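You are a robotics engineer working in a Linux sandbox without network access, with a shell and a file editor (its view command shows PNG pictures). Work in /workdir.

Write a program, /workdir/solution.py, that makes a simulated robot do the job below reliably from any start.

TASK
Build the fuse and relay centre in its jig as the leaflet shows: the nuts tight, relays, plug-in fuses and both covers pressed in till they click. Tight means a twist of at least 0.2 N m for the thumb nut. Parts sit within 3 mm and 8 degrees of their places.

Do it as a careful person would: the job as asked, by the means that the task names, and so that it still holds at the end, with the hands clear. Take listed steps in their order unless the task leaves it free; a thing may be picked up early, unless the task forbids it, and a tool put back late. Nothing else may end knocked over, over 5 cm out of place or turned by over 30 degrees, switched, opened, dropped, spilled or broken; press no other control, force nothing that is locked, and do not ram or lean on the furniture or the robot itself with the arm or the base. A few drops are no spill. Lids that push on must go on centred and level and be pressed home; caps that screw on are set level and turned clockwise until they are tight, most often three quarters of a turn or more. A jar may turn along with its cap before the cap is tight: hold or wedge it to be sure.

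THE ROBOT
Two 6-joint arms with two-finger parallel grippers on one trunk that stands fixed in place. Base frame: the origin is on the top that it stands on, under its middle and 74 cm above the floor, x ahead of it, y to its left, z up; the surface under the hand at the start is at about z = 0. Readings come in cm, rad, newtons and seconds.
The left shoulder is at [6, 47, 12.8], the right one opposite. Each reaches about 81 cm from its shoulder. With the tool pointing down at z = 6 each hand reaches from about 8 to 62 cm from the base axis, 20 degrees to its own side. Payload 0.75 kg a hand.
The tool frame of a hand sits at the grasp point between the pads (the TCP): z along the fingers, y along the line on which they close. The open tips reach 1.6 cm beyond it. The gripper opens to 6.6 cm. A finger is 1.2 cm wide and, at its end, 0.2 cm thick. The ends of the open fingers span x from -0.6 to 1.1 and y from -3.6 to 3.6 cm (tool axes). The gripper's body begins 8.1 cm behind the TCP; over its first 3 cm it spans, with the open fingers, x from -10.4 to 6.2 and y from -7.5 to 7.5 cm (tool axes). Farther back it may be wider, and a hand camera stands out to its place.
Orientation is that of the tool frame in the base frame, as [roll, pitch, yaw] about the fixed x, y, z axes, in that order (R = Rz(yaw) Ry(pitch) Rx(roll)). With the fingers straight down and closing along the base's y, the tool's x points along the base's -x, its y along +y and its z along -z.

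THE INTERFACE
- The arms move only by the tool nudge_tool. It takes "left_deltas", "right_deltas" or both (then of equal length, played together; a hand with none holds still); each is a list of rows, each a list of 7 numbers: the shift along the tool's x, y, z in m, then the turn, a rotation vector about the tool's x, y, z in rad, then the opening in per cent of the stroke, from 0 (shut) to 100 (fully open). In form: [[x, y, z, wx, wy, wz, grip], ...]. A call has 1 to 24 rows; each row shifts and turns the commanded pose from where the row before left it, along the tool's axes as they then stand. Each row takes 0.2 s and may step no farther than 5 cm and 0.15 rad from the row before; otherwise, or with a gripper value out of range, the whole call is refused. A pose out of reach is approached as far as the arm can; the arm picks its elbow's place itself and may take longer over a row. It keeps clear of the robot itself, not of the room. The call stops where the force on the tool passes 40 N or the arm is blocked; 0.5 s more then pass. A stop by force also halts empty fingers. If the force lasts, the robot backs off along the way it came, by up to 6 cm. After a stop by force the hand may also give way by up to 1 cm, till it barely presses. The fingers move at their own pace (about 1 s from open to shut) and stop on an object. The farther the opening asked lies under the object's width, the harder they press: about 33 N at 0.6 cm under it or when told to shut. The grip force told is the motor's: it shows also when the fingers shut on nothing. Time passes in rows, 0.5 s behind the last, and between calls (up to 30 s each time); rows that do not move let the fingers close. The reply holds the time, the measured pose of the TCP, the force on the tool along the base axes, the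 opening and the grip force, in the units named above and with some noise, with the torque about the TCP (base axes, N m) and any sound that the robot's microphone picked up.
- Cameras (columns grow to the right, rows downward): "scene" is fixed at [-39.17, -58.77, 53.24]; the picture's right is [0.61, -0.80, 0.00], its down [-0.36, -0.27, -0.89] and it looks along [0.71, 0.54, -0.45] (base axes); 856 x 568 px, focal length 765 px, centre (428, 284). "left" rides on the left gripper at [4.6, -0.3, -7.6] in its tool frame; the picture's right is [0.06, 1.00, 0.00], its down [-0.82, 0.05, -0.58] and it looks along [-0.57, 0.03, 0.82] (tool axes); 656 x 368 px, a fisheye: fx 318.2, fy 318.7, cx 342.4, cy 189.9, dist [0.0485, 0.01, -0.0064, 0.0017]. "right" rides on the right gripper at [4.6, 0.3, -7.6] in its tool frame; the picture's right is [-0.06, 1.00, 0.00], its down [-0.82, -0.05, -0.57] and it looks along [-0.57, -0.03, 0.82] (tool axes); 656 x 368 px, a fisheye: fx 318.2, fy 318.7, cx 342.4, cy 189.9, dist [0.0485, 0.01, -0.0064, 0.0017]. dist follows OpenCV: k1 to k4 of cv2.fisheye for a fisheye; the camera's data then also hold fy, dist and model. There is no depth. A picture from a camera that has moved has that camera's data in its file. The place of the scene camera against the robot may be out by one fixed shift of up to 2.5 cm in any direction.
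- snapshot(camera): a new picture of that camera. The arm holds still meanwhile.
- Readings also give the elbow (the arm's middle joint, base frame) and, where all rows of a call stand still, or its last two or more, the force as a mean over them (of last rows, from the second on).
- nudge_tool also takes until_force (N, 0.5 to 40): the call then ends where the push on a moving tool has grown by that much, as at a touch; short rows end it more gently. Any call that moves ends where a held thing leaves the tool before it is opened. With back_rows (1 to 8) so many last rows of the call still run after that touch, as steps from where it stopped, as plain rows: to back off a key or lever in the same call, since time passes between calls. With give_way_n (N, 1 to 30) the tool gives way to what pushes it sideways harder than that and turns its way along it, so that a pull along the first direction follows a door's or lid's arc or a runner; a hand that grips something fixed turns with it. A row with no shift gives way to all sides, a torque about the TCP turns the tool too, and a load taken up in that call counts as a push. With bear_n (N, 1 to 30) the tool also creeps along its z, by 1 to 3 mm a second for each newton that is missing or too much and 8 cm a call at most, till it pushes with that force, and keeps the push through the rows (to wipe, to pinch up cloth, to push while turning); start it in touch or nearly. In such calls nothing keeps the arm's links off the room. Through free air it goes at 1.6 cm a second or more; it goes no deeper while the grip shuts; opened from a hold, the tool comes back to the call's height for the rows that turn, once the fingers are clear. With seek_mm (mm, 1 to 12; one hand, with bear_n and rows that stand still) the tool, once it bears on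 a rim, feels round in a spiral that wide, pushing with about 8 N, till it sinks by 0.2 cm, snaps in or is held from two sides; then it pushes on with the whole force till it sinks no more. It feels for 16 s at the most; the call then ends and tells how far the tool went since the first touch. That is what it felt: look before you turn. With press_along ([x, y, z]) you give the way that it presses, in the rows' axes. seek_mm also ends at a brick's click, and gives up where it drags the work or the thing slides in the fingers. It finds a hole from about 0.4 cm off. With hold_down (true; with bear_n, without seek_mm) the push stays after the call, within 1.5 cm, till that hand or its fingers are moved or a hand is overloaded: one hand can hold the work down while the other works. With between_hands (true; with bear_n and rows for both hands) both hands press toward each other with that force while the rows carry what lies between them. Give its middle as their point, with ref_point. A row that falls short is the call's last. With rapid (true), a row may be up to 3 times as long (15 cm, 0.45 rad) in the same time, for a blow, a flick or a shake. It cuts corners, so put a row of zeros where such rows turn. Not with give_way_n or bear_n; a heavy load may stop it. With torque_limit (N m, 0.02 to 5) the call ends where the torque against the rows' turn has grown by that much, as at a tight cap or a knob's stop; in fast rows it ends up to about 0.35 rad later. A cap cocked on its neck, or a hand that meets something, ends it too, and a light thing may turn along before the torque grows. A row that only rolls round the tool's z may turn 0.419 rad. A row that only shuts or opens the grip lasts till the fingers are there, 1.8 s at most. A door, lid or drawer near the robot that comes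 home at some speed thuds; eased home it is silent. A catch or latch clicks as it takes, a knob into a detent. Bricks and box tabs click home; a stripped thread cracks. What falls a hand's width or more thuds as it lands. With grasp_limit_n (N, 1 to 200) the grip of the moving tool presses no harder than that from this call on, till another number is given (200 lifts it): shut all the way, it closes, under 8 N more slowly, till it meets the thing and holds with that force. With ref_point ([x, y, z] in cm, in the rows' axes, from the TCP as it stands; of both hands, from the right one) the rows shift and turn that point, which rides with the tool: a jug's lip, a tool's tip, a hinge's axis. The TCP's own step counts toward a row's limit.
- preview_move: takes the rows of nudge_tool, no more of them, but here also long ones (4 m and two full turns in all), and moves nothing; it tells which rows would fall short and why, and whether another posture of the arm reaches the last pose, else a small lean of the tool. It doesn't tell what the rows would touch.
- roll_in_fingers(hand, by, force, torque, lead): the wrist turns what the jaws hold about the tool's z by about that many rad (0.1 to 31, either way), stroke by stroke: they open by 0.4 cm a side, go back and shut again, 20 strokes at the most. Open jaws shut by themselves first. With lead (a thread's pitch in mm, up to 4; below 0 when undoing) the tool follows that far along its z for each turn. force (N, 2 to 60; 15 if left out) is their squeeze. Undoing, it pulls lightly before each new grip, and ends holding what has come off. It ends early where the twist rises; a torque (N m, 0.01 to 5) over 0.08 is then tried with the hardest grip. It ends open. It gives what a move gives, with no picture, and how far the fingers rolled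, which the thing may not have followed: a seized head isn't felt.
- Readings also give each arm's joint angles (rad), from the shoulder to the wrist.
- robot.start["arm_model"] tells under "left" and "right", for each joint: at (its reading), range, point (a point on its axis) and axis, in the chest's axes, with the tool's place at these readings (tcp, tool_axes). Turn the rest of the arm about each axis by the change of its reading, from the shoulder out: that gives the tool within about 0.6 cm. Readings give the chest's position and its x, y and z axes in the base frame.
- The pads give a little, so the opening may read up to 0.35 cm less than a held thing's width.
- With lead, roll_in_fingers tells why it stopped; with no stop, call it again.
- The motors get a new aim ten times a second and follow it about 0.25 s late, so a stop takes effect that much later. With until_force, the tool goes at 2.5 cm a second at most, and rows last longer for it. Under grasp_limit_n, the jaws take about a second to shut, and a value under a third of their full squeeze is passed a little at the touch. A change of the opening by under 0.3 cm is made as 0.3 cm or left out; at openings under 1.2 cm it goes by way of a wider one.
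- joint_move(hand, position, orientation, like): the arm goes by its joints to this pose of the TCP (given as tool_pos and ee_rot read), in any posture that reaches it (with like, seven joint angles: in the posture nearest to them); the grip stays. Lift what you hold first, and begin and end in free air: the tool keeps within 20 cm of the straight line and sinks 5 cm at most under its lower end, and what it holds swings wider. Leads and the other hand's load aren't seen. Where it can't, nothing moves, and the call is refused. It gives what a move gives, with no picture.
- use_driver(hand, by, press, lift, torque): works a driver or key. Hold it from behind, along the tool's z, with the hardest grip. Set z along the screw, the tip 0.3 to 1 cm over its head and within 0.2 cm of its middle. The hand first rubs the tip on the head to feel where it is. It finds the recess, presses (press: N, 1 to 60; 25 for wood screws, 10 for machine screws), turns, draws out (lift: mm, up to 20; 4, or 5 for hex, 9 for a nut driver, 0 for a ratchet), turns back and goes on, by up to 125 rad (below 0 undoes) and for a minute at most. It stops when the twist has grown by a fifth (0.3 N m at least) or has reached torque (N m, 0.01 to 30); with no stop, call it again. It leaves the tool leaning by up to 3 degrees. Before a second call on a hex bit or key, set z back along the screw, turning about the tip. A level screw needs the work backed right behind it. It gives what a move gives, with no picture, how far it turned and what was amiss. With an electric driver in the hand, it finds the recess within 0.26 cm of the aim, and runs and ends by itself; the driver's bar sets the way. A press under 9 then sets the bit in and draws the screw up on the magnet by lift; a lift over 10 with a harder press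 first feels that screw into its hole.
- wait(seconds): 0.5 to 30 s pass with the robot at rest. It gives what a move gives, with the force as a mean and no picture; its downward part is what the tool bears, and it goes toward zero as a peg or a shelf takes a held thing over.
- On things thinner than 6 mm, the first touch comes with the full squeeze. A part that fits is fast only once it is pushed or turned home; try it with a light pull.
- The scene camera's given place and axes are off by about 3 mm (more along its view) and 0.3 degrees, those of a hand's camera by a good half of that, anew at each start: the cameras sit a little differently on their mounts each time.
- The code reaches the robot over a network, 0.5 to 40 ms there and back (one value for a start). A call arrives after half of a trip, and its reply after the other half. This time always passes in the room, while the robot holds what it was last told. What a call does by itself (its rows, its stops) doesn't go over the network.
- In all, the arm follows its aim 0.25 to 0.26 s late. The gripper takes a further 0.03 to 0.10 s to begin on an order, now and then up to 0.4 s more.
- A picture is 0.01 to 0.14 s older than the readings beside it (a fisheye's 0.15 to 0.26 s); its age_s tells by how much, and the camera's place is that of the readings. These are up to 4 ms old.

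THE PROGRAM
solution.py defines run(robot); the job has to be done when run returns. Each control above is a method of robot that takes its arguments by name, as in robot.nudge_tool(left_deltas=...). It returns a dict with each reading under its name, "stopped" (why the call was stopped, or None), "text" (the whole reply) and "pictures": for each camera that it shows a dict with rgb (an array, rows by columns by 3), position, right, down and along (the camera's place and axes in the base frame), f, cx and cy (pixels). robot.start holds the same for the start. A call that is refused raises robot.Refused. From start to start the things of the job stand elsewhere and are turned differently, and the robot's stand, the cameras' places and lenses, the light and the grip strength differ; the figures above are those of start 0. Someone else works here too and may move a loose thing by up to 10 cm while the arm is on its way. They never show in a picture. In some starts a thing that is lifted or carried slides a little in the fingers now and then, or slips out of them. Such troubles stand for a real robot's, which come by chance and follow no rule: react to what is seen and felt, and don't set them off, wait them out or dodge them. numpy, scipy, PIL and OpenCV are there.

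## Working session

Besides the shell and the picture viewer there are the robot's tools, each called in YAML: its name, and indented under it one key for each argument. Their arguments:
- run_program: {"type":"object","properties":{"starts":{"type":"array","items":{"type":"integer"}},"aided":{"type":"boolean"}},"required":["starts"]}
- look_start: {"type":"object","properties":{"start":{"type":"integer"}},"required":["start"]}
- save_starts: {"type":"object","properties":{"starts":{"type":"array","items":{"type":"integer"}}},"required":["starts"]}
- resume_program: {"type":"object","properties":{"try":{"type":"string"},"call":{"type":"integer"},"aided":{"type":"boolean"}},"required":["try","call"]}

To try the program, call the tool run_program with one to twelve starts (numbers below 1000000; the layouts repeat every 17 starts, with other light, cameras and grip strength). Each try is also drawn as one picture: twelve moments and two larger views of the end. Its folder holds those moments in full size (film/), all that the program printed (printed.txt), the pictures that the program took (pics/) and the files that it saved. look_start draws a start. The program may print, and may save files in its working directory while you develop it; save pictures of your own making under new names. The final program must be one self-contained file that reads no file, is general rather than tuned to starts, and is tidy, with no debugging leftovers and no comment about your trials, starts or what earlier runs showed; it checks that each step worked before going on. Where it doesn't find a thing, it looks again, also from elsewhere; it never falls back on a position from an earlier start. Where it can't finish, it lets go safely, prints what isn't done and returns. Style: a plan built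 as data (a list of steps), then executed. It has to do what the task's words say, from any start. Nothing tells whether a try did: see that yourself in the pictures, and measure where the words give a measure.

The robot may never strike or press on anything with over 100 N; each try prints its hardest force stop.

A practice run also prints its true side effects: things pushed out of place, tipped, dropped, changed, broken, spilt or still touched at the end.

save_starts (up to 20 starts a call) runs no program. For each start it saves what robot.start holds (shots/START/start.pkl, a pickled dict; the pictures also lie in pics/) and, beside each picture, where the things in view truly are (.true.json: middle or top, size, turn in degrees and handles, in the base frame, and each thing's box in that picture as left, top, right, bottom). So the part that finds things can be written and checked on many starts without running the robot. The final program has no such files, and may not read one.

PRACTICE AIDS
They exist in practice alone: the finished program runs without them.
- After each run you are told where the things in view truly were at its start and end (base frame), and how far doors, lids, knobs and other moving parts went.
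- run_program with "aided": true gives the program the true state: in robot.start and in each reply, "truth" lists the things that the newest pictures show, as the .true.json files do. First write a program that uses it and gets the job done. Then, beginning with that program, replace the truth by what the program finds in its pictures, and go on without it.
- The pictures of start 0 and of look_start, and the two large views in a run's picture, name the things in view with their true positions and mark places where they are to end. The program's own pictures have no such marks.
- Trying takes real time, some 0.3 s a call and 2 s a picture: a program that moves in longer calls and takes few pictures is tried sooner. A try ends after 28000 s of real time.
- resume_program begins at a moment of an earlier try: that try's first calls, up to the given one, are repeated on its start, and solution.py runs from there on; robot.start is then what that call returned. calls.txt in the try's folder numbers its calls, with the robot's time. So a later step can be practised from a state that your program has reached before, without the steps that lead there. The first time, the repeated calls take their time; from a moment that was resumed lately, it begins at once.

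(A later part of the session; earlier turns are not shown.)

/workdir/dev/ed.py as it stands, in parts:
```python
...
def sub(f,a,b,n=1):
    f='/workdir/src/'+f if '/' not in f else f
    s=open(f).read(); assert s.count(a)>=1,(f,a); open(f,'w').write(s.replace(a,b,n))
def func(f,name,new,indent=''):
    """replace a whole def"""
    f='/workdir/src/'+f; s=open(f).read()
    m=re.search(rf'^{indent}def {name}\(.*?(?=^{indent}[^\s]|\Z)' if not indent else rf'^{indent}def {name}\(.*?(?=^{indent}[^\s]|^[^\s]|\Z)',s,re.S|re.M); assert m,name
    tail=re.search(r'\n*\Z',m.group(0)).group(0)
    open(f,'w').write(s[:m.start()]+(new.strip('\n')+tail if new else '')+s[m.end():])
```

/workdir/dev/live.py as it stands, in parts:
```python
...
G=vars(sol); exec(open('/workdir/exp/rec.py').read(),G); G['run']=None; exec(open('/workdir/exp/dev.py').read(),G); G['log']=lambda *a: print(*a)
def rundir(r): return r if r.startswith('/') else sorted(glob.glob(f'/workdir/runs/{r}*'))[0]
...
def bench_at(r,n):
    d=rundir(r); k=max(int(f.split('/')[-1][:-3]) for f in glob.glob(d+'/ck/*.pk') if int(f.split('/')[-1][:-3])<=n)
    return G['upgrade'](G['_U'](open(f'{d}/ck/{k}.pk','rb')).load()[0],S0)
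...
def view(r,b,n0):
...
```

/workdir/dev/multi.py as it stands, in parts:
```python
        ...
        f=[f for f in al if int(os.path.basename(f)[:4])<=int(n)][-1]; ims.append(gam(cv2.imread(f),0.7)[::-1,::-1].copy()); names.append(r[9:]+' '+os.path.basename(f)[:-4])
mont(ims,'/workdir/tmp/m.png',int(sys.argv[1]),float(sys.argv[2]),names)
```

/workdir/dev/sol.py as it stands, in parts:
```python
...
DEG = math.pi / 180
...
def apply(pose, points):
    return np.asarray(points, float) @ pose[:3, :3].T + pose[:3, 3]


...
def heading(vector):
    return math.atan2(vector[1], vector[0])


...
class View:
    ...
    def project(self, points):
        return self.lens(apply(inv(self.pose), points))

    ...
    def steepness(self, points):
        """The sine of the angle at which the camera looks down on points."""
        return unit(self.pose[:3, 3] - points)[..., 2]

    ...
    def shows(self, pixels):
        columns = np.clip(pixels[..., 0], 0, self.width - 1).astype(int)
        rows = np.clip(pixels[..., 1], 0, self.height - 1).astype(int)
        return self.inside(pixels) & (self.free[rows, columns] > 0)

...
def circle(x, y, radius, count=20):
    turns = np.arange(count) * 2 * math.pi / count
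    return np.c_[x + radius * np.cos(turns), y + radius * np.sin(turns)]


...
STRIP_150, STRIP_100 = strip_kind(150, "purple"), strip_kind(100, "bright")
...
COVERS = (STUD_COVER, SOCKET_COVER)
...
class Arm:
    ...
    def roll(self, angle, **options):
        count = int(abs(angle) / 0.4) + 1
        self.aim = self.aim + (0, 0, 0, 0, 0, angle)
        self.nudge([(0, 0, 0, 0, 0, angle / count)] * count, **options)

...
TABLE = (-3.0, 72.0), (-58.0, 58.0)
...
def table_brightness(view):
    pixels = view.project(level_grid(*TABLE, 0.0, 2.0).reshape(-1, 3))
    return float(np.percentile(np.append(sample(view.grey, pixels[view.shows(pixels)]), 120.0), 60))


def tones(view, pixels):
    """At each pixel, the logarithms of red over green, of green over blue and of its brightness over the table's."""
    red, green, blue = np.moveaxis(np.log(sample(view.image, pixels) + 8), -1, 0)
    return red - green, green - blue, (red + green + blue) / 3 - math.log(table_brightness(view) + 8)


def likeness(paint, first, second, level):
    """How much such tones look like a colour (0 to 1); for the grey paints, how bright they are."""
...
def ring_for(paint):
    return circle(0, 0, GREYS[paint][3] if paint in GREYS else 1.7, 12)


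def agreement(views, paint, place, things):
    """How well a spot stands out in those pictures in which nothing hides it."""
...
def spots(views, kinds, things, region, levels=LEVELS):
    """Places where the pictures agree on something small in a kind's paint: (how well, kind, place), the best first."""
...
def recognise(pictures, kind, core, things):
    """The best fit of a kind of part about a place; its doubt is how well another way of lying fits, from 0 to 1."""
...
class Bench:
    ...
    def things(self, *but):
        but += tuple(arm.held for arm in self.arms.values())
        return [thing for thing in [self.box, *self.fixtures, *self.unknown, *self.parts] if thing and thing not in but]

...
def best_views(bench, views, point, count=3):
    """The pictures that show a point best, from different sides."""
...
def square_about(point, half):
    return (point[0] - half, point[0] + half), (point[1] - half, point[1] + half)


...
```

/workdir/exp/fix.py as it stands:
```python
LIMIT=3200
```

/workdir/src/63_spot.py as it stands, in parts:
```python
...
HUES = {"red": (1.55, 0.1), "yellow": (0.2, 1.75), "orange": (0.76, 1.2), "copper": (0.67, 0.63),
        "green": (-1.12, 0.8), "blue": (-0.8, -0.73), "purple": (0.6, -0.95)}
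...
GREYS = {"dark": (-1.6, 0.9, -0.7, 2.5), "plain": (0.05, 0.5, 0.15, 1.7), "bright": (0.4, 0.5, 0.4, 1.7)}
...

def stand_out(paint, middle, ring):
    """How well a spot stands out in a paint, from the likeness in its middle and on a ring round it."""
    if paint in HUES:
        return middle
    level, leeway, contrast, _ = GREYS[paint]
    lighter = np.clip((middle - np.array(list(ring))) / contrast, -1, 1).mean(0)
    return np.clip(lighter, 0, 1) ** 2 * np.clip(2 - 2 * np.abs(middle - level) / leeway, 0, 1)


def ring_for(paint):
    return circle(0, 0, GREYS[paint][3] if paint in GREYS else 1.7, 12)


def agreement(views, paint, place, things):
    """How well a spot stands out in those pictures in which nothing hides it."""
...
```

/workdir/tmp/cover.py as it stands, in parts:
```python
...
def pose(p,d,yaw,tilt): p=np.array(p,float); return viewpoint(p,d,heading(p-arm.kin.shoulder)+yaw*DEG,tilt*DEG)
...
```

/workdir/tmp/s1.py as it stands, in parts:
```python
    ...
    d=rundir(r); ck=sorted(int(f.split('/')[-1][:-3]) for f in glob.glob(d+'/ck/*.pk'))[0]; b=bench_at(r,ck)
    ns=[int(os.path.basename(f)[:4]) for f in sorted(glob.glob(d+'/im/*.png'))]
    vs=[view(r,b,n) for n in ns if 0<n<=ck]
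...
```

```bash
cd /workdir; cat dev/nut.py
```

```text
import sys,glob; sys.path.insert(0,'/workdir/dev')
from util import *
run=sorted(glob.glob(f'/workdir/runs/{sys.argv[1]}*'))[0]
for n,name,kw,rep,dt in load(run):
    if int(sys.argv[2])<=n<=int(sys.argv[3]) and 'left_tool_pos' in rep:
        p=np.array(rep['left_tool_pos']); T=[t for t in rep.get('truth') or [] if 'centre' in t and 'nut' in t['name']]
        t=min(T,key=lambda t:np.linalg.norm(np.array(t['centre'])-p),default=None)
        print(n,p,np.array(rep['left_ft_force']),rep['left_ft_torque'][2],'roll',rep['left_joint angles'][-1],'w',rep['left_grip_width'],t and (t['centre'],t['yaw']))
```

```bash
cd /workdir && export OMP_NUM_THREADS=1 OPENBLAS_NUM_THREADS=1 && python3 dev/nut.py 046_start1028 530 544 | cut -c1-150; echo; python3 dev/nut.py 046_start1028 652 665 | cut -c1-150; echo; python3 dev/nut.py 046_start1028 679 707 | cut -c1-150;  echo; python3 dev/nut.py 046_start1028 785 794 | cut -c1-150
```

```text
530 [33.38  4.4   7.64] [-1.4  0.  -0.1] 0.07 roll -2.285 w 2.45 ([33.0, 4.1, 5.7], 58.0)
531 [33.39  4.38  7.65] [ 0.2 -0.1 -0.2] 0.08 roll -2.297 w 3.55 ([33.0, 4.1, 5.6], 59.0)
532 [33.4   4.28  7.68] [ 0.5 -1.  -0.5] 0.01 roll 2.288 w 3.55 ([33.0, 4.1, 5.6], 59.0)
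533 [33.37  4.28  7.68] [-0.6  1.3  0. ] -0.03 roll 2.297 w 2.45 ([33.1, 4.0, 5.6], 59.0)
534 [33.39  4.42  7.67] [-0.9  1.3  0.4] 0.06 roll -2.283 w 2.45 ([33.1, 4.1, 5.6], 157.0)
535 [33.39  4.4   7.68] [-0.4 -0.6 -0.6] 0.04 roll -2.295 w 3.45 ([33.1, 4.1, 5.5], 157.0)
536 [33.43  4.3   7.73] [ 0.7 -1.   0.2] -0.05 roll 2.286 w 3.45 ([33.1, 4.1, 5.5], 157.0)
537 [33.39  4.29  7.74] [-2.3  3.   1. ] 0.0 roll 2.297 w 2.48 ([33.2, 4.1, 5.5], 157.0)
538 [33.39  4.34  7.73] [0.7 1.5 0.6] -0.24 roll 0.916 w 2.45 ([33.1, 4.1, 5.5], 95.0)
539 [33.38  4.34  7.73] [ 1.2 -2.4  2.4] 0.27 roll 0.902 w 2.45 ([33.1, 4.1, 5.5], 95.0)
540 [33.38  4.34  7.73] [ 2.4 -3.3  2.7] 0.33 roll 0.841 w 2.45 ([33.1, 4.1, 5.5], 92.0)
541 [33.33  4.37  7.73] [ 2.7 -5.3  2.3] 0.34 roll 0.782 w 2.45 ([33.1, 4.1, 5.5], 89.0)
542 [33.33  4.37  7.73] [ 2.9 -2.7  2.6] 0.4 roll 0.726 w 2.45 ([33.1, 4.1, 5.5], 86.0)
543 [33.31  4.35  7.73] [ 0.1 -0.5 -0.2] 0.0 roll 0.724 w 3.55 ([33.1, 4.1, 5.5], 86.0)
544 [33.28  4.4   7.74] [-2.8  4.5 -1.2] -0.03 roll 0.724 w 3.55 ([33.1, 4.1, 5.5], 86.0)

652 [28.15  4.42  7.54] [-1.5  0.9 -1.9] 0.04 roll -2.286 w 2.45 ([27.9, 9.2, 5.5], 29.0)
653 [28.13  4.49  7.55] [-1.2  3.2 -1.9] -0.01 roll -2.3 w 3.45 ([27.9, 9.2, 5.5], 29.0)
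654 [28.21  4.32  7.72] [ 1.4 -3.4  0.6] -0.03 roll 2.295 w 3.45 ([27.9, 9.2, 5.5], 29.0)
655 [28.19  4.3   7.71] [ 3.2 -4.5  1.2] 0.0 roll 2.299 w 2.45 ([28.0, 9.1, 5.5], 29.0)
656 [27.81  4.55  7.66] [-3.6  1.9  6.9] -0.42 roll 0.67 w 2.45 ([28.0, 9.1, 5.5], 30.0)
657 [27.8   4.55  7.66] [-4.8  4.3  2.8] 0.24 roll 0.672 w 2.42 ([28.0, 9.1, 5.5], 30.0)
658 [27.83  4.55  7.66] [-5.7  7.6  1.2] 0.15 roll 0.614 w 2.42 ([28.0, 9.1, 5.5], 30.0)
659 [27.8   4.59  7.67] [-4.4  7.8  3.6] 0.26 roll 0.553 w 2.38 ([28.0, 9.1, 5.5], 30.0)
660 [27.77  4.66  7.66] [-3.1  4.3  6.7] 0.32 roll 0.496 w 2.33 ([28.0, 9.1, 5.5], 30.0)
661 [27.76  4.74  7.69] [-4.8  8.  10.4] 0.43 roll 0.445 w 2.33 ([28.0, 9.1, 5.5], 30.0)
662 [27.72  4.79  7.67] [-5.3 10.7  8.7] 0.32 roll 0.375 w 2.27 ([28.0, 9.1, 5.5], 30.0)
663 [27.7   4.89  7.66] [-8.6 14.2  4.5] 0.26 roll 0.318 w 2.2 ([28.0, 9.1, 5.5], 30.0)
664 [28.1   4.5   7.66] [-2.9  5.7 -0.6] 0.01 roll 0.295 w 3.5 ([28.0, 9.1, 5.5], 30.0)
665 [28.11  4.5   7.67] [-0.4  0.9 -1.8] 0.01 roll 0.295 w 3.5 ([28.0, 9.1, 5.5], 30.0)

679 [28.24  4.2   7.66] [ 3.6 -6.7 -0.6] -0.02 roll 0.066 w 3.5 ([28.0, 9.1, 5.5], 30.0)
680 [28.25  4.15  7.66] [ 2.2 -5.2  1.6] 0.04 roll 0.066 w 3.5 ([33.2, 4.0, 5.5], 86.0)
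681 [28.24  4.28  7.53] [-1.2  0.4 -1.8] -0.01 roll 2.288 w 3.5 ([28.0, 9.1, 5.5], 30.0)
682 [28.21  4.3   7.53] [ 2.5 -4.8  0.9] -0.03 roll 2.3 w 2.45 ([28.0, 9.1, 5.5], 30.0)
683 [27.76  3.74  7.56] [ 2.3 -9.5 -0.3] -0.12 roll 2.173 w 2.2 ([33.2, 4.1, 5.5], 86.0)
684 [28.04  4.2   7.54] [-2.2  2.4 -1.3] 0.01 roll 2.189 w 3.5 ([28.0, 9.2, 5.5], 30.0)
685 [28.04  4.22  7.55] [-0.8  1.4 -1.1] 0.0 roll 2.187 w 3.5 ([28.0, 9.2, 5.5], 30.0)
686 [27.96  4.32 10.43] [ 0.1  0.6 -3.5] -0.01 roll 2.187 w 3.5 ([28.0, 9.2, 5.5], 30.0)
687 [27.98  4.29 10.55] [ 0.7  0.3 -3.2] -0.01 roll 2.187 w 3.5 ([28.0, 9.2, 5.5], 30.0)
688 [27.95  4.27 13.5 ] [ 0.4 -0.4 -2.7] -0.04 roll 2.189 w 3.5 ([28.0, 9.2, 5.5], 30.0)
689 [27.98  4.28 13.62] [ 1.  -1.6 -2.4] -0.01 roll 2.189 w 6.6 ([28.0, 9.2, 5.5], 30.0)
690 [27.99  4.27 13.66] [ 1.  -3.7 -2.4] 0.02 roll 2.189 w 6.6 ([28.0, 9.2, 5.5], 30.0)
692 [28.13  4.49 10.42] [ 1.6 -2.   2.1] -0.01 roll 0.072 w 3.5 ([28.0, 9.2, 5.5], 30.0)
693 [28.08  4.45 10.39] [ 0.1 -1.2  2.3] 0.03 roll 0.063 w 3.5 ([28.0, 9.2, 5.5], 30.0)
695 [28.22  4.37  9.81] [ 0.3 -1.5  2.7] 0.02 roll 0.052 w 3.5 ([28.0, 9.2, 5.5], 30.0)
696 [28.26  4.47  8.97] [ 1.4 -0.7  1.4] 0.01 roll 0.059 w 3.5 ([28.0, 9.2, 5.5], 30.0)
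697 [28.29  4.45  8.39] [ 1.1 -0.9  3.4] 0.0 roll 0.063 w 3.5 ([28.0, 9.2, 5.5], 30.0)
698 [28.25  4.54  7.95] [ 1.6 -1.4  2.7] 0.05 roll 0.058 w 3.5 ([28.0, 9.2, 5.5], 30.0)
699 [28.07  4.44  7.57] [ 0.1 -0.1  2.5] -0.05 roll 0.056 w 3.5 ([28.0, 9.2, 5.5], 30.0)
700 [28.19  4.56  7.51] [-1.9  2.9 -1. ] -0.01 roll 0.052 w 3.5 ([28.0, 9.2, 5.5], 30.0)
701 [28.2   4.54  7.58] [-0.7  2.3 -1.7] 0.0 roll 2.285 w 3.5 ([28.0, 9.2, 5.5], 30.0)
702 [28.22  4.47  7.6 ] [ 1.2 -1.7  0.2] 0.0 roll 2.297 w 2.45 ([27.9, 9.2, 5.5], 30.0)
703 [27.85  3.91  7.66] [ 3.1 -9.4  0.1] -0.16 roll 2.19 w 2.33 ([33.1, 4.1, 5.5], 86.0)
704 [27.83  3.9   7.67] [-2.2 -4.1 -0.3] 0.31 roll 2.176 w 2.3 ([33.1, 4.1, 5.6], 86.0)
705 [27.76  3.87  7.67] [  1.6 -10.8   0.3] 0.24 roll 2.121 w 2.25 ([27.9, 9.2, 5.5], 30.0)
706 [28.09  4.36  7.66] [-0.3  1.2 -1.1] 0.04 roll 2.1 w 3.45 ([27.9, 9.2, 5.5], 30.0)
707 [28.08  4.4   7.67] [-0.7 -0.9 -0.9] -0.01 roll 2.1 w 3.45 ([27.9, 9.2, 5.5], 30.0)

785 [28.29  4.59  7.42] [-1.1  3.5  1. ] 0.02 roll 0.065 w 3.45 ([28.0, 9.2, 5.5], 30.0)
786 [28.23  4.55  7.41] [-0.4  1.  -2.5] 0.01 roll 0.068 w 3.45 ([28.0, 9.2, 5.5], 30.0)
787 [28.21  4.5   7.5 ] [-2.   3.4 -2. ] -0.01 roll 2.288 w 3.45 ([28.0, 9.2, 5.5], 30.0)
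788 [28.22  4.46  7.55] [-2.8  3.9 -0.1] -0.03 roll 2.3 w 2.45 ([28.0, 9.2, 5.5], 30.0)
789 [27.81  3.89  7.54] [  1.9 -10.7  -0.5] -0.27 roll 2.105 w 2.3 ([28.0, 9.2, 5.5], 30.0)
790 [27.79  3.9   7.59] [-2.9 -2.7  0.8] 0.27 roll 2.089 w 2.3 ([28.0, 9.2, 5.5], 30.0)
791 [27.68  3.84  7.58] [-1.7 -7.9  0. ] 0.29 roll 2.023 w 2.25 ([28.0, 9.2, 5.5], 30.0)
792 [28.16  4.19  7.58] [ 1.6 -2.5  0.8] 0.03 roll 2.002 w 3.55 ([28.0, 9.2, 5.5], 30.0)
793 [28.13  4.26  7.57] [ 0.3  0.9 -1. ] -0.02 roll 2.002 w 3.55 ([28.0, 9.2, 5.5], 30.0)
794 [28.08  4.33 10.65] [ 0.7 -0.4 -3.2] 0.02 roll 2.002 w 3.55 ([28.0, 9.2, 5.5], 30.0)
```

```bash
cd /workdir && grep -n "100 A" runs/046_start1039/log.txt | tail -12 | cut -c1-150; ls runs/046_start1039/im | head -40 | tr '\n' ' '; echo; for f in runs/04[3456]_*/log.txt; do echo $(basename $(dirname $f)) $(grep -m1 "stock 100 A" $f | cut -c30-90) $(grep -c "stock 100 A" $f); done; cat src/65_recognise.py
```

```text
294:1660   stock 100 A strip fuse [ 23.3 -34.3   3.8] merit 0.14 score 0.31
295:1666   examine 100 A strip fuse 2 [ 22.94 -34.97   2.84] up [-0.04  0.11 -0.99] score 0.23 doubt 0.97 odd 0.17
296:1669   examine 100 A strip fuse 3 [ 23.17 -34.81   2.96] up [0.02 0.19 0.98] score 0.20 doubt 0.80 odd 0.07
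297:1673   examine 100 A strip fuse 4 [ 23.22 -34.98   2.69] up [-0.11  0.08 -0.99] score 0.21 doubt 0.17 odd 0.39
298:1682   stock 100 A strip fuse [ 22.6 -21.7   3.7] merit 0.21 score 0.33
299:1688   examine 100 A strip fuse 2 [ 22.64 -20.95   2.03] up [0.11 0.01 0.99] score 0.39 doubt 0.95 odd 0.88
300:1691   examine 100 A strip fuse 3 [ 22.65 -20.99   2.02] up [ 0.1   0.04 -0.99] score 0.27 doubt 0.99 odd 0.84
301:1694   examine 100 A strip fuse 4 [ 22.61 -20.9    1.87] up [0.01 0.09 1.  ] score 0.31 doubt 0.89 odd 1.02
318:1836   TROUBLE 100 A strip fuse it was not found
335:1914   stock 100 A strip fuse [26.3 28.4  1.1] merit 0.30 score 0.53
336:1922   examine 100 A strip fuse 2 [26.57 28.5   1.54] up [0.   0.09 1.  ] score 0.58 doubt 0.70 odd 0.00
350:1957    measure 100 A strip fuse [ 0.05 -0.02  0.14] angle 1.5 score 0.70 seen 92
0000_left.png 0000_right.png 0000_scene.png 0009_left.png 0012_left.png 0015_left.png 0018_left.png 0021_left.png 0024_left.png 0028_left.png 0032_right.png 0035_right.png 0038_right.png 0041_right.png 0044_right.png 0047_right.png 0051_right.png 0054_right.png 0057_right.png 0060_right.png 0063_right.png 0067_right.png 0070_right.png 0073_right.png 0076_right.png 0079_right.png 0084_left.png 0087_left.png 0090_left.png 0093_left.png 0097_left.png 0100_left.png 0103_left.png 0106_left.png 0109_left.png 0113_left.png 0116_left.png 0119_left.png 0129_left.png 0132_left.png 
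043_start18 [32.2 40.2 0.5] merit 0.84 score 0.72 1
043_start21 [13.5 31.2 1. ] merit 0.68 score 0.62 1
043_start22 [17.5 19.3 0.8] merit 0.78 score 0.69 1
043_start23 [28.4 35. 1.1] merit 0.54 score 0.70 1
043_start24 [18. 5.9 0.8] merit 0.76 score 0.63 1
043_start25 [50.6 23.7 0.6] merit 0.58 score 0.77 1
043_start26 [34.2 26.6 1.8] merit 0.67 score 0.59 1
043_start27 [18.5 11.9 0.6] merit 0.69 score 0.67 1
043_start30 [60.5 22.2 0.5] merit 0.70 score 0.66 1
043_start32 [43.5 38.1 0.7] merit 0.46 score 0.60 1
043_start33 [40.2 33.6 1.3] merit 0.54 score 0.50 3
043_start34 [43.7 19.5 0.8] merit 0.71 score 0.54 1
044_start1005 [26.2 28.3 1.9] merit 0.47 score 0.48 2
044_start1006 [43.9 35.5 0.9] merit 0.69 score 0.61 1
044_start1008 [17.4 19.3 0.7] merit 0.62 score 0.68 1
044_start1011 [50.5 23.5 1. ] merit 0.69 score 0.60 1
044_start1013 [18.6 12. 0.6] merit 0.80 score 0.66 1
044_start1014 [44.6 21.5 0.8] merit 0.59 score 0.73 1
044_start1015 [30.4 21.6 1.2] merit 0.73 score 0.82 1
044_start1017 [14.5 31.8 0.8] merit 0.88 score 0.66 1
045_start1018 [43.5 38.1 1.1] merit 0.56 score 0.74 1
045_start1019 [40.1 33.8 1.3] merit 0.60 score 0.70 2
045_start1020 [43.5 19.5 0.9] merit 0.52 score 0.65 1
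045_start1021 [32.2 40.1 0.4] merit 0.76 score 0.68 1
045_start1022 [26.3 28.4 1.9] merit 0.49 score 0.59 1
045_start1023 [44. 35.5 0.6] merit 0.67 score 0.73 1
045_start1024 [13.5 31.2 1.3] merit 0.64 score 0.59 1
045_start1025 [17.4 19.2 0.7] merit 0.54 score 0.68 1
045_start1026 [28.3 34.9 1.1] merit 0.59 score 0.71 1
045_start1027 [18.1 5.9 0.7] merit 0.78 score 0.54 1
046_start1028 [50.5 23.6 0.7] merit 0.60 score 0.76 1
046_start1029 [34.1 26.7 1.8] merit 0.70 score 0.64 1
046_start1030 [18.6 12.1 0.6] merit 0.80 score 0.66 1
046_start1031 [44.6 21.5 0.8] merit 0.57 score 0.68 1
046_start1032 [30.5 21.6 1.2] merit 0.76 score 0.80 1
046_start1033 [60.4 22.1 0.8] merit 0.78 score 0.68 1
046_start1034 [14.5 31.9 0.7] merit 0.74 score 0.56 1
046_start1035 [43.4 38.1 1.3] merit 0.54 score 0.55 1
046_start1036 [40.1 33.7 1.3] merit 0.60 score 0.57 1
046_start1037 [43.6 19.4 0.9] merit 0.68 score 0.70 1
046_start1038 [32.2 40.2 -0. ] merit 0.81 score 0.64 2
046_start1039 [ 41.4 -21.6 3. ] merit 0.24 score 0.39 25
# ---------------------------------------------------------------- telling how a part lies

LEVEL, LEANING = (0.5, 0.5, 0.4, 0.01, 0.01, 0.2), (0.4, 0.4, 0.4, 0.2, 0.2, 0.2)


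def reaches_for(views, point, lengths):
    """Lengths at a point, as numbers of pixels."""
    scale = np.mean([view.focal[0] / norm(view.pose[:3, 3] - point) for view in views])
    return [max(2.0, round(2 * length * scale) / 2) for length in lengths]


def refit(views, kind, pose, hiders, spread=LEANING, lengths=(0.35, 0.2, 0.12, 0.08)):
    core = apply(pose, kind.core)
    return fit_shape(views, kind.shape, pose, shift(*core), spread, reaches_for(views, core, lengths), hiders)


def turn_between(kind, a, b):
    """The angle between two poses of a part, but for the turns that leave it the same."""
    traces = [np.trace(a[:3, :3].T @ b[:3, :3] @ turn[:3, :3]) for turn in kind.turns]
    return math.acos(float(np.clip((max(traces) - 1) / 2, -1, 1)))


def leans(kind, pose):
    """How far a part leans from each of its ways to lie on a level top."""
    up = pose[2, :3] if len(kind.turns) <= 2 else np.array([math.hypot(*pose[2, :2]), 0.0, pose[2, 2]])
    return [min(angle_between(rest[2, :3] * sign, up) for sign in ((1, 1, 1), (-1, -1, 1))) for rest in kind.rests]


def pocket_holder(pose, things):
    """The thing in whose pocket a part stands upright, or None."""
    for thing in things if pose[2, 2] > 0.98 else ():
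        if any(norm(apply(inv(thing.pose), pose[:3, 3])[:2] - hole) < 0.6 for hole in thing.shape.holes):
            return thing
    return None


def oddness(kind, pose, things):
    """How far a part would have to reach into things, or to hover, to lie like this."""
    points = apply(pose, kind.points)
    if pocket_holder(pose, things):
        return 0.0
    beside, below = clearance(things, points), float(points[:, 2].min())
    odd = max(0.0, -min(beside, below) - 0.15) + max(0.0, min(beside, below) - 0.25)
    return odd + (min(0.5, max(0.0, beside - 0.35)) if min(leans(kind, pose)) > 8 * DEG else 0.0)


def aligned(views, kind, pose, hiders):
    """The pictures, each shifted by the little that makes it agree with the others about a part."""
    shifted = [copy.copy(view) for view in views]
    for view in shifted:
        fit = refit([view], kind, pose, hiders, (0.12, 0.12, 0.03, 0.002, 0.002, 0.01), (0.25, 0.12))
        view.pose = pose @ inv(fit.pose) @ view.pose
    return shifted


def recognise(pictures, kind, core, things):
    """The best fit of a kind of part about a place; its doubt is how well another way of lying fits, from 0 to 1."""
    things = [thing for thing in things if thing.near(core, 12)]
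    hiders, views = [thing.bodies for thing in things if thing.shape.opaque], pictures

    def judged(fit):
        fit.worth = fit.seen * max(0.01, fit.score - 0.15) * math.exp(-0.5 * min(1.0, oddness(kind, fit.pose, things)))
        return fit

    def refined(poses, spread, count):
        rough = [judged(refit(views[:3], kind, pose, hiders, spread, (0.5, 0.25))) for pose in poses]
        chosen = []
        for fit in sorted(rough, key=lambda fit: -fit.worth):
            if len(chosen) < count and not any(turn_between(kind, fit.pose, other) < 15 * DEG for other in chosen):
                chosen.append(fit.pose)
        return [judged(refit(views, kind, pose, hiders)) for pose in chosen]

    def variants(pose):
        middle = shift(*apply(pose, kind.core))
        tipped = [middle @ rot_z(yaw * DEG) @ rot_x(0.4) @ rot_z(-yaw * DEG) @ inv(middle) @ pose for yaw in range(0, 360, 60)]
        turned = [pose @ shift(*kind.core) @ turn @ shift(*-kind.core) for turn in QUARTER_TURNS]
        return tipped + turned + [pose @ shift(*offset) for offset in 0.8 * np.vstack([np.eye(3), -np.eye(3)])]

    seeds = [shift(*core) @ rot_z(yaw * DEG) @ rest @ shift(*-kind.core) for rest in kind.rests
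             for yaw in np.arange(0, 360 / len(kind.turns) if abs(rest[2, 2]) > 0.99 else 360, 20)]
    fits = refined(seeds, LEVEL, 6)
    if max(fit.score for fit in fits) < 0.45:
        fits += refined([seed @ shift(*kind.core) @ tip @ shift(*-kind.core) for seed in seeds[:18]
                         for tip in (rot_y(0.45), rot_y(-0.45), rot_z(0.45), rot_z(-0.45))], LEANING, 5)
    for _ in range(3):
        best = max(fits, key=lambda fit: fit.worth)
        views = aligned(pictures, kind, best.pose, hiders)
        best = judged(refit(views, kind, best.pose, hiders, lengths=(0.12, 0.08)))
        fits = [best] + refined(variants(best.pose), LEANING, 5)
        if max(fit.worth for fit in fits) <= 1.03 * best.worth:
            break
    best = max(fits, key=lambda fit: fit.worth)
    best.doubt = max([fit.worth / (best.worth + 1e-6) for fit in fits if turn_between(kind, fit.pose, best.pose) > 30 * DEG] + [0.0])
    return best
```

```bash
cd /workdir && export OMP_NUM_THREADS=1 OPENBLAS_NUM_THREADS=1 && cat > tmp/w1.py <<'E'
import sys,time,os; sys.path.insert(0,'/workdir/dev')
from live import *
r='046_start1039'; d=rundir(r); b=bench_at(r,110)
ns=[int(os.path.basename(f)[:4]) for f in sorted(glob.glob(d+'/im/*.png'))]
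ns=[n for n in ns if 0<n<=110]
vs=[view(r,b,n) for n in ns]
b.parts=[p for p in b.parts if p.kind in COVERS]
print([(t.pose[:3,3].round(1),round(heading(t.pose[:,0])/DEG)) for t in b.fixtures])
print([(round(m,2),pl.round(1).tolist()) for m,_,pl in spots(vs,[STRIP_100],b.things(),TABLE)])
pl=np.array([26.5,28.5,1.5])
for z in (1.1,1.5,1.9,2.2): print(z,agreement(vs,'bright',np.array([26.5,28.5,z]),b.things()))
bv=best_views(b,vs,pl); f=recognise(bv,STRIP_100,pl,b.things()); print(f.score,f.worth,apply(f.pose,STRIP_100.core))
tiles=[]
for n,v in zip(ns,vs):
    px=v.project(pl[None])
    if v.shows(px)[0] and v.steepness(pl)>0.5:
        x,y=px[0].astype(int); im=np.pad(np.clip(v.image,0,255).astype(np.uint8),((80,80),(80,80),(0,0)))
        t=cv2.resize(im[y:y+160,x:x+160],(320,320),interpolation=cv2.INTER_CUBIC); cv2.putText(t,str(n),(5,15),0,0.5,(255,0,0)); tiles.append(t)
        print(n,table_brightness(v))
tiles=tiles[:8]+[np.zeros_like(tiles[0])]*(8-len(tiles[:8]))
cv2.imwrite('tmp/m.png',np.vstack([np.hstack(tiles[:4]),np.hstack(tiles[4:])])[...,::-1])
E
python3 tmp/w1.py
```

```text
[(array([0., 0., 0.]), 0), (array([ 6., 47.,  0.]), 0), (array([  6., -47.,   0.]), 0), (array([ 31.7, -28.2,   0.1]), 0), (array([30.1, 34.1,  0. ]), 3), (array([58. ,  3.6,  0.1]), -5)]
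[(0.38, [24.2, 42.0, 1.4]), (0.37, [22.6, -21.2, 3.1]), (0.35, [23.0, -34.8, 3.1]), (0.32, [41.4, -21.6, 3.1]), (0.3, [49.8, 15.6, 2.2]), (0.0, [71.8, 4.8, 5.2]), (0.0, [71.8, -4.8, 1.4]), (0.0, [71.4, 5.2, 0.6])]
1.1 0.17200246453285217
1.5 0.18254345655441284
1.9 0.191045343875885
2.2 0.1851063370704651
0.6179167390290493 156.42861042955155 [26.407 28.401  1.811]
12 168.0
84 181.0
87 212.0
90 185.0
103 174.0
106 199.0
```

View /workdir/tmp/m.png

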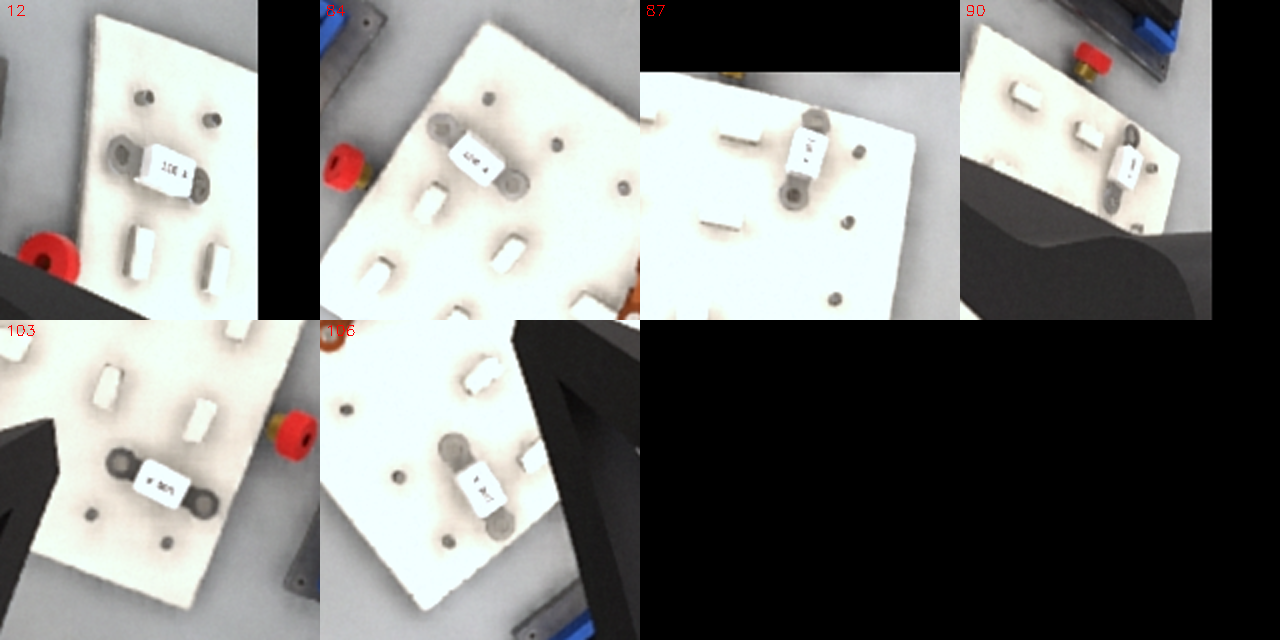

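```bash
cd /workdir && cat src/62_find.py && sed -n 95,200p src/30_shapes.py
```

```text
# ---------------------------------------------------------------- finding things on the table

TABLE = (-3.0, 72.0), (-58.0, 58.0)


def level_slopes(views, grid, paint):
    """Where a paint rises sharply on a level grid, along x and y, as most pictures have it."""
    total, count = np.zeros(grid.shape[:2] + (2,), np.float32), np.zeros(grid.shape[:2], np.float32)
    for view in views:
        pixels = view.project(grid)
        known = cv2.erode(view.shows(pixels).astype(np.float32), np.ones((5, 5))) * (view.steepness(grid) > 0.4)
        amount = cv2.GaussianBlur(np.log(sample(view.image, pixels) + 8) @ np.float32(PROBES[paint]), (0, 0), 0.8)
        slope = np.stack(np.gradient(amount), -1)
        total += slope * (known / (np.linalg.norm(slope, axis=-1) + 0.06))[..., None]
        count += known
    total /= count[..., None] + 1.0
    return total - cv2.GaussianBlur(total, (0, 0), 3.0)


def search_outlines(views, solids, yaws, region, things):
    """The likeliest poses on the table for a thing, by the level, centred rectangles on top of its solids."""
    step, fields = 0.3, []
    for solid in solids:
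        corner = solid.corners.max(0)
        grid = level_grid(*region, corner[2], step)
        fields.append((level_slopes(views, grid, solid.paint), corner[:2]))
    floor = (flat(grid) + 0.2 * UP)[::3, ::3]
    taken = np.min([thing.bodies.distance(floor.reshape(-1, 3)) for thing in things], axis=0).reshape(floor.shape[:2]) < 0.7
    free = 1 - cv2.resize(np.float32(taken), grid.shape[1::-1])
    matches = []
    for yaw in yaws:
        match = np.zeros(grid.shape[:2], np.float32)
        for slopes, half in fields:
            reach = int(norm(half) / step) + 3
            around = apply(rot_z(-yaw), level_grid((-reach, reach + 1), (-reach, reach + 1), 0.0, 1.0) * step)
            inside = np.clip(np.min(half - np.abs(around[..., :2]), -1) / (1.5 * step), -1, 1)
            for k, kernel in enumerate(np.gradient(inside / half.sum())):
                match += cv2.filter2D(slopes[..., k] * free, -1, np.float32(kernel), borderType=cv2.BORDER_CONSTANT)
        place = np.unravel_index(np.argmax(match * free), match.shape)
        matches.append((match[place] * step / 8, shift(*grid[place][:2]) @ rot_z(yaw)))
    return sorted(matches, key=lambda match: -match[0])


def find_standing(views, shape, solids, things, yaws):
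    """The best fit of a large thing that stands level on the table."""
    floor = shift(z=-shape.low[2])
    fits = []
    for _, pose in search_outlines(views, [solid.moved(floor) for solid in solids], np.array(yaws) * DEG, TABLE, things)[:2]:
        near = [view for view in views if view.steepness(pose[:3, 3]) > 0.45]
        hiders = [thing.bodies for thing in things if thing.shape.opaque]
        for turn in (0.0, math.pi) if len(shape.solids) + shape.is_mark.sum() > 2 else (0.0,):
            start = pose @ rot_z(turn) @ floor
            fits.append(fit_shape(near, shape, start, start, (0.5, 0.5, 0.02, 0.002, 0.002, 0.05), (6, 3, 2), hiders))
    return max(fits, key=lambda fit: fit.score)
    def hide(self, points, eye):
        if not len(self.firsts) or not len(points):
            return np.zeros(len(points), bool)
        start = points @ self.normals.T - self.offsets + 0.015
        fall = start - (self.normals @ eye - self.offsets + 0.015)
        crossing = start / np.where(np.abs(fall) < 1e-9, 1e-9, fall)
        enter = np.maximum.reduceat(np.where(fall >= 0, crossing, 0.0), self.firsts, axis=1)
        leave = np.minimum.reduceat(np.where(fall < 0, crossing, 1.0), self.firsts, axis=1)
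        return (np.maximum(enter, 0.0) < leave).any(1)


class Shape:
    """A rigid thing as the cameras see it: solids, marks drawn on their faces, and printed labels.

    A mark is (outline, height, paint, facing); the paint tells how its inside differs from the face.
    A label is (x, y, z, half height, half width).
    """

    def __init__(self, solids, marks=(), labels=(), step=0.3):
        self.solids = list(solids)
        self.opaque = self.solids[0].paint != "tint"
        self.bodies = Bodies(self.solids)
        self.labels = np.array(labels, float).reshape(-1, 5)
        self.holes = [outline.mean(0) for outline, _, paint, _ in marks if paint == "dark" and len(outline) == 4]
        self.corners = np.vstack([solid.corners for solid in self.solids])
        self.low, self.high = self.corners.min(0), self.corners.max(0)
        self.radius = float(np.linalg.norm(self.corners, axis=1).max())
        rows = []
        for solid in self.solids:
            if solid.weight > 0:
                rows += [(*edge, solid.corners.mean(0), solid.paint, solid.weight) for edge in solid.edges()]
        for outline, height, paint, facing in marks:
            ring = np.c_[outline, np.full(len(outline), height)]
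            for a, b in zip(ring, np.roll(ring, -1, 0)):
                rows.append((a, b, facing * UP, -facing * UP, None, ring.mean(0), paint, 1.0))
        counts = [max(1, round(norm(row[1] - row[0]) / step)) for row in rows]
        shares = np.concatenate([(np.arange(n) + 0.5) / n for n in counts] + [np.zeros(0)])[:, None]

        def column(values):
            return np.repeat(np.array(values), counts, axis=0)

        if rows:
            starts, ends = column([row[0] for row in rows]), column([row[1] for row in rows])
            self.points = starts + (ends - starts) * shares
            self.tangents = unit(ends - starts)
            self.faces = column([row[2:4] for row in rows])
            self.is_mark = column([row[4] is None for row in rows])
            self.is_smooth = column([bool(row[4]) for row in rows])
            self.middles = column([row[5] for row in rows])
            self.probes = column([PROBES[row[6]] for row in rows])
            lengths = column([min(1.0, norm(row[1] - row[0]) / step) for row in rows])
            self.weights = column([row[7] for row in rows]) * lengths

    def against_dark(self):
        """The shape as it shows in front of something dark, where its own dark outlines may be lighter or darker."""
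        other = copy.copy(self)
        other.probes = self.probes * np.any(self.probes != PROBES["dark"], axis=1, keepdims=True)
        return other

    def seen_from(self, eye):
        """The edge points that show from a place in the shape's own frame, and which of them are outlines."""
        facing = np.einsum("nij,nj->ni", self.faces, unit(eye - self.points))
        outline = facing[:, 0] * facing[:, 1] < 0
        shown = np.where(self.is_mark, facing[:, 0] > 0.15, outline | ((facing.min(1) > 0.12) & ~self.is_smooth))
        index = np.flatnonzero(shown)
        index = index[~self.bodies.hide(self.points[index], eye)]
        return index, outline[index]


class Thing:
    """A shape at a place."""

    def __init__(self, shape, pose):
        self.shape, self.pose = shape, pose

    @property
    def bodies(self):
        return self.shape.bodies.moved(self.pose)

    def holds(self, point):
        return self.bodies.distance(point[None])[0] < 0.3

    def near(self, point, distance):
        local = apply(inv(self.pose), point)
        return norm(local - np.clip(local, self.shape.low, self.shape.high)) < distance


def clearance(things, points, margins=0.0, most=3.0):
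    """How much farther than their margins the points are from the things."""
    margins = np.broadcast_to(margins, len(points))
    low, high = points.min(0), points.max(0)
    for thing in things:
        middle = thing.pose[:3, 3]
        if norm(middle - np.clip(middle, low, high)) < thing.shape.radius + most + margins.max():
            local = (points - middle) @ thing.pose[:3, :3]
            near = np.maximum(thing.shape.low - local, local - thing.shape.high).max(1) < most + margins
            if near.any():
                most = min(most, float(np.min(thing.shape.bodies.distance(local[near]) - margins[near])))
    return most


# ---------------------------------------------------------------- fitting shapes to pictures

def trace_edges(view, shape, pose, reach, hiders=()):
    """Looks across each visible edge for the picture's own edge.
```

```bash
cd /workdir && export OMP_NUM_THREADS=1 OPENBLAS_NUM_THREADS=1 && python3 - <<'E'
import sys; sys.path.insert(0,'dev')
from ed import *
func('63_spot.py','stand_out','''
def stand_out(paint, middle, ring):
    """How well a spot stands out in a paint, from the likeness in its middle and on a ring round it."""
    if paint in HUES:
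        return middle
    level, leeway, contrast, _ = GREYS[paint]
    lighter = np.clip((middle - np.array(list(ring))) / contrast, -1, 1)
    merit = np.clip(lighter.mean(0), 0, 1) ** 2
    if paint == "bright":
        # On white, a white strip fuse shows only by the darker lugs at its two ends.
        ends, sides = np.minimum(lighter[:6], lighter[6:]), np.roll(np.maximum(lighter[:6], lighter[6:]), 3, 0)
        merit = np.maximum(merit, 0.7 * np.max(ends - np.abs(sides), 0))
    return merit * np.clip(2 - 2 * np.abs(middle - level) / leeway, 0, 1)
''')
sub('63_spot.py','[:8]]','[:12]]')
E
python3 dev/build.py exp/rec.py exp/dev.py exp/fix.py
cat > tmp/w2.py <<'E'
import sys,time,os,re; sys.path.insert(0,'/workdir/dev')
from live import *
G['log']=lambda *a: None
for r in sys.argv[1:]:
    d=rundir(r); ck=sorted(int(f.split('/')[-1][:-3]) for f in glob.glob(d+'/ck/*.pk'))[0]; b=bench_at(r,ck)
    ns=[int(os.path.basename(f)[:4]) for f in sorted(glob.glob(d+'/im/*.png'))]
    vs=[view(r,b,n) for n in ns if 0<n<=ck]
    b.parts=[p for p in b.parts if p.kind in COVERS]
    out=[]
    for m,k,pl in spots(vs,[STRIP_100],b.things(),TABLE):
        if m<0.25: continue
        f=recognise(best_views(b,vs,pl),k,pl,b.things()); out.append('%.2f/%.2f %s'%(m,f.score,pl.round(0).astype(int).tolist()))
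    print(r,'|'.join(out),flush=True)
E
(python3 tmp/w2.py 046_start1039 046_start1029 046_start1035 046_start1036 045_start1022 044_start1005 > tmp/a.txt &  python3 tmp/w2.py 043_start33 043_start32 043_start23 046_start1028 046_start1030 046_start1038 > tmp/b.txt; wait); cat tmp/a.txt tmp/b.txt
```

```text
2512 lines
046_start1039 0.59/0.32 [41, -23, 3]|0.58/0.45 [24, 38, 1]|0.56/0.37 [50, 16, 2]|0.52/0.27 [27, -23, 3]|0.52/0.24 [23, -32, 3]|0.51/0.32 [37, -23, 3]|0.51/0.35 [27, -33, 3]|0.50/0.26 [39, -21, 3]|0.49/0.23 [29, -35, 3]|0.49/0.24 [35, -21, 3]|0.46/0.29 [30, -21, 3]|0.44/0.29 [24, -35, 3]
046_start1029 0.70/0.64 [34, 27, 1]|0.65/0.25 [38, -21, 3]|0.55/0.28 [56, -14, 2]|0.55/0.40 [48, 13, 1]|0.51/0.45 [21, -32, 3]|0.50/0.37 [26, -22, 3]|0.48/0.22 [31, -34, 5]|0.47/0.22 [27, -21, 3]|0.47/0.23 [35, -21, 3]|0.45/0.31 [25, -33, 3]
046_start1035 0.58/0.34 [24, -40, 3]|0.57/0.24 [35, -40, 3]|0.57/0.27 [38, -26, 3]|0.57/0.24 [36, -28, 3]|0.56/0.55 [43, 38, 1]|0.55/0.33 [48, 8, 2]|0.55/0.27 [21, -38, 3]|0.52/0.32 [27, -28, 3]|0.49/0.26 [23, -40, 3]|0.48/0.24 [35, -26, 3]|0.43/0.26 [26, -39, 5]
046_start1036 0.61/0.28 [23, 46, 1]|0.60/0.57 [40, 34, 1]|0.58/0.32 [26, -18, 3]|0.54/0.28 [29, -16, 3]|0.51/0.34 [35, -16, 3]|0.50/0.24 [39, -16, 3]|0.48/0.31 [31, -18, 3]|0.48/0.31 [25, -28, 3]|0.44/0.28 [21, -28, 3]|0.42/0.33 [35, -18, 3]|0.41/0.29 [33, -30, 3]
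045_start1022 0.61/0.32 [24, 38, 1]|0.58/0.52 [41, -23, 3]|0.56/0.30 [50, 15, 2]|0.54/0.25 [23, 42, 1]|0.53/0.23 [35, -21, 3]|0.52/0.26 [40, -21, 3]|0.52/0.28 [38, -21, 3]|0.52/0.22 [33, -21, 3]|0.49/0.59 [27, 28, 2]|0.48/0.34 [29, -35, 3]|0.47/0.42 [23, -32, 3]
044_start1005 0.61/0.28 [24, 38, 1]|0.59/0.41 [41, -23, 3]|0.59/0.26 [39, -21, 3]|0.59/0.33 [37, -23, 3]|0.57/0.21 [35, -21, 3]|0.57/0.35 [32, -23, 3]|0.57/0.30 [27, -23, 3]|0.55/0.25 [23, 42, 1]|0.55/0.28 [50, 16, 2]|0.49/0.26 [23, -32, 3]|0.47/0.24 [25, -35, 3]|0.44/0.23 [29, -35, 3]
043_start33 0.55/0.30 [26, -18, 3]|0.54/0.50 [40, 34, 1]|0.53/0.24 [28, -16, 3]|0.52/0.21 [37, -16, 3]|0.50/0.32 [25, -28, 3]|0.49/0.37 [31, -18, 3]|0.48/0.23 [35, -16, 3]|0.44/0.28 [23, -21, 3]|0.44/0.34 [35, -18, 3]|0.44/0.38 [21, -28, 3]
043_start32 0.60/0.28 [22, -37, 3]|0.53/0.39 [48, 8, 2]|0.50/0.23 [27, -40, 3]|0.50/0.75 [37, -26, 3]|0.50/0.35 [36, -28, 3]|0.48/0.27 [34, -40, 3]|0.48/0.33 [27, -28, 3]|0.44/0.33 [25, -40, 3]|0.37/0.37 [23, -31, 3]
043_start23 0.63/0.32 [31, -33, 3]|0.62/0.23 [35, -45, 3]|0.61/0.36 [23, -41, 3]|0.60/0.34 [27, -33, 3]|0.60/0.46 [22, -43, 3]|0.59/0.40 [24, -45, 3]|0.56/0.28 [29, -45, 3]|0.56/0.39 [26, -43, 3]|0.54/0.70 [28, 35, 1]|0.53/0.22 [29, -31, 3]|0.50/0.29 [35, -31, 3]
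046_start1028 0.61/0.33 [27, -28, 3]|0.61/0.37 [51, 8, 2]|0.60/0.76 [51, 24, 1]|0.58/0.27 [38, -26, 3]|0.54/0.27 [21, -38, 3]|0.52/0.32 [40, -27, 3]|0.51/0.24 [24, -40, 3]|0.51/0.23 [35, -40, 3]|0.50/0.28 [34, -26, 3]|0.50/0.38 [23, -31, 3]|0.49/0.32 [26, -38, 3]
046_start1030 0.80/0.66 [19, 12, 1]|0.60/0.22 [33, -40, 3]|0.59/0.20 [28, -40, 3]|0.59/0.29 [21, -38, 3]|0.58/0.26 [22, -37, 3]|0.57/0.27 [39, -26, 3]|0.57/0.23 [24, -40, 3]|0.52/0.32 [26, -28, 3]|0.52/0.33 [36, -28, 3]|0.48/0.30 [26, -38, 3]|0.47/0.31 [34, -26, 3]|0.47/0.35 [23, -31, 3]
046_start1038 0.81/0.64 [32, 40, 1]|0.63/0.24 [39, -32, 3]|0.62/0.30 [34, -32, 3]|0.61/0.27 [29, -45, 3]|0.59/0.31 [33, -45, 3]|0.59/0.33 [26, -33, 3]|0.59/0.38 [26, -43, 3]|0.58/0.35 [21, -44, 3]|0.57/0.24 [24, -45, 3]|0.55/0.33 [31, -33, 3]|0.53/0.27 [21, -42, 3]|0.52/0.25 [29, -32, 3]
```

```bash
cd /workdir && export OMP_NUM_THREADS=1 OPENBLAS_NUM_THREADS=1 && cat > tmp/w3.py <<'E'
import sys,time,os; sys.path.insert(0,'/workdir/dev')
from live import *
np.set_printoptions(linewidth=200,precision=2,suppress=True)
r='046_start1039'; d=rundir(r); b=bench_at(r,110)
ns=[int(os.path.basename(f)[:4]) for f in sorted(glob.glob(d+'/im/*.png'))]
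ns=[n for n in ns if 0<n<=110]
vs=[view(r,b,n) for n in ns]
b.parts=[p for p in b.parts if p.kind in COVERS]
place=np.array([26.45,28.45,1.8])
points = place + np.c_[np.vstack([circle(0, 0, 0.55, 6), ring_for('bright')]), np.zeros(18)]
for n,v in zip(ns,vs):
    px=v.project(points)
    if v.steepness(place)>0.5 and v.shows(px[:6]).all():
        val=likeness('bright',*tones(v,px)); print(n,'%.2f'%val[:6].mean(),val[:6].mean()-val[6:], stand_out('bright',val[:6].mean(),val[6:]))
print([(round(m,2),pl.round(1).tolist()) for m,_,pl in spots(vs,[STRIP_100],b.things(),square_about(place,4))])
E
python3 tmp/w3.py
```

```text
12 0.28 [ 0.36  0.05 -0.01 -0.01  0.1   0.03  0.04  0.06  0.15  0.58  0.39  0.33] 0.15390718
84 0.15 [ 0.06  0.01  0.06  0.41  0.35  0.17  0.14  0.21 -0.1   0.08 -0.08  0.13] 0.12392915
87 0.09 [ 0.13  0.08  0.17  0.57  0.21  0.14  0.18  0.14  0.    0.   -0.02  0.12] 0.08054567
90 0.22 [ 0.36  0.47  0.06  0.37  0.   -0.02  0.03 -0.02  0.44  0.56  0.41  0.29] 0.31332254
103 0.26 [0.3  0.26 0.5  1.12 0.29 0.2  0.24 0.27 0.33 1.19 0.37 0.33] 0.62063503
106 0.09 [ 0.03 -0.03  0.01  0.49  0.46  0.25  0.2   0.13 -0.07  0.44  0.06  0.08] 0.2639003
[(0.32, [28.0, 25.2, 1.4]), (0.25, [23.6, 25.2, 1.4]), (0.24, [26.4, 28.4, 1.4]), (0.12, [23.6, 28.0, 5.2]), (0.1, [30.0, 30.4, 1.4]), (0.08, [30.0, 27.6, 2.2]), (0.07, [28.0, 32.0, 2.2]), (0.05, [22.4, 32.0, 4.2]), (0.02, [26.4, 32.4, 1.4]), (0.01, [22.4, 30.0, 1.4])]
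```

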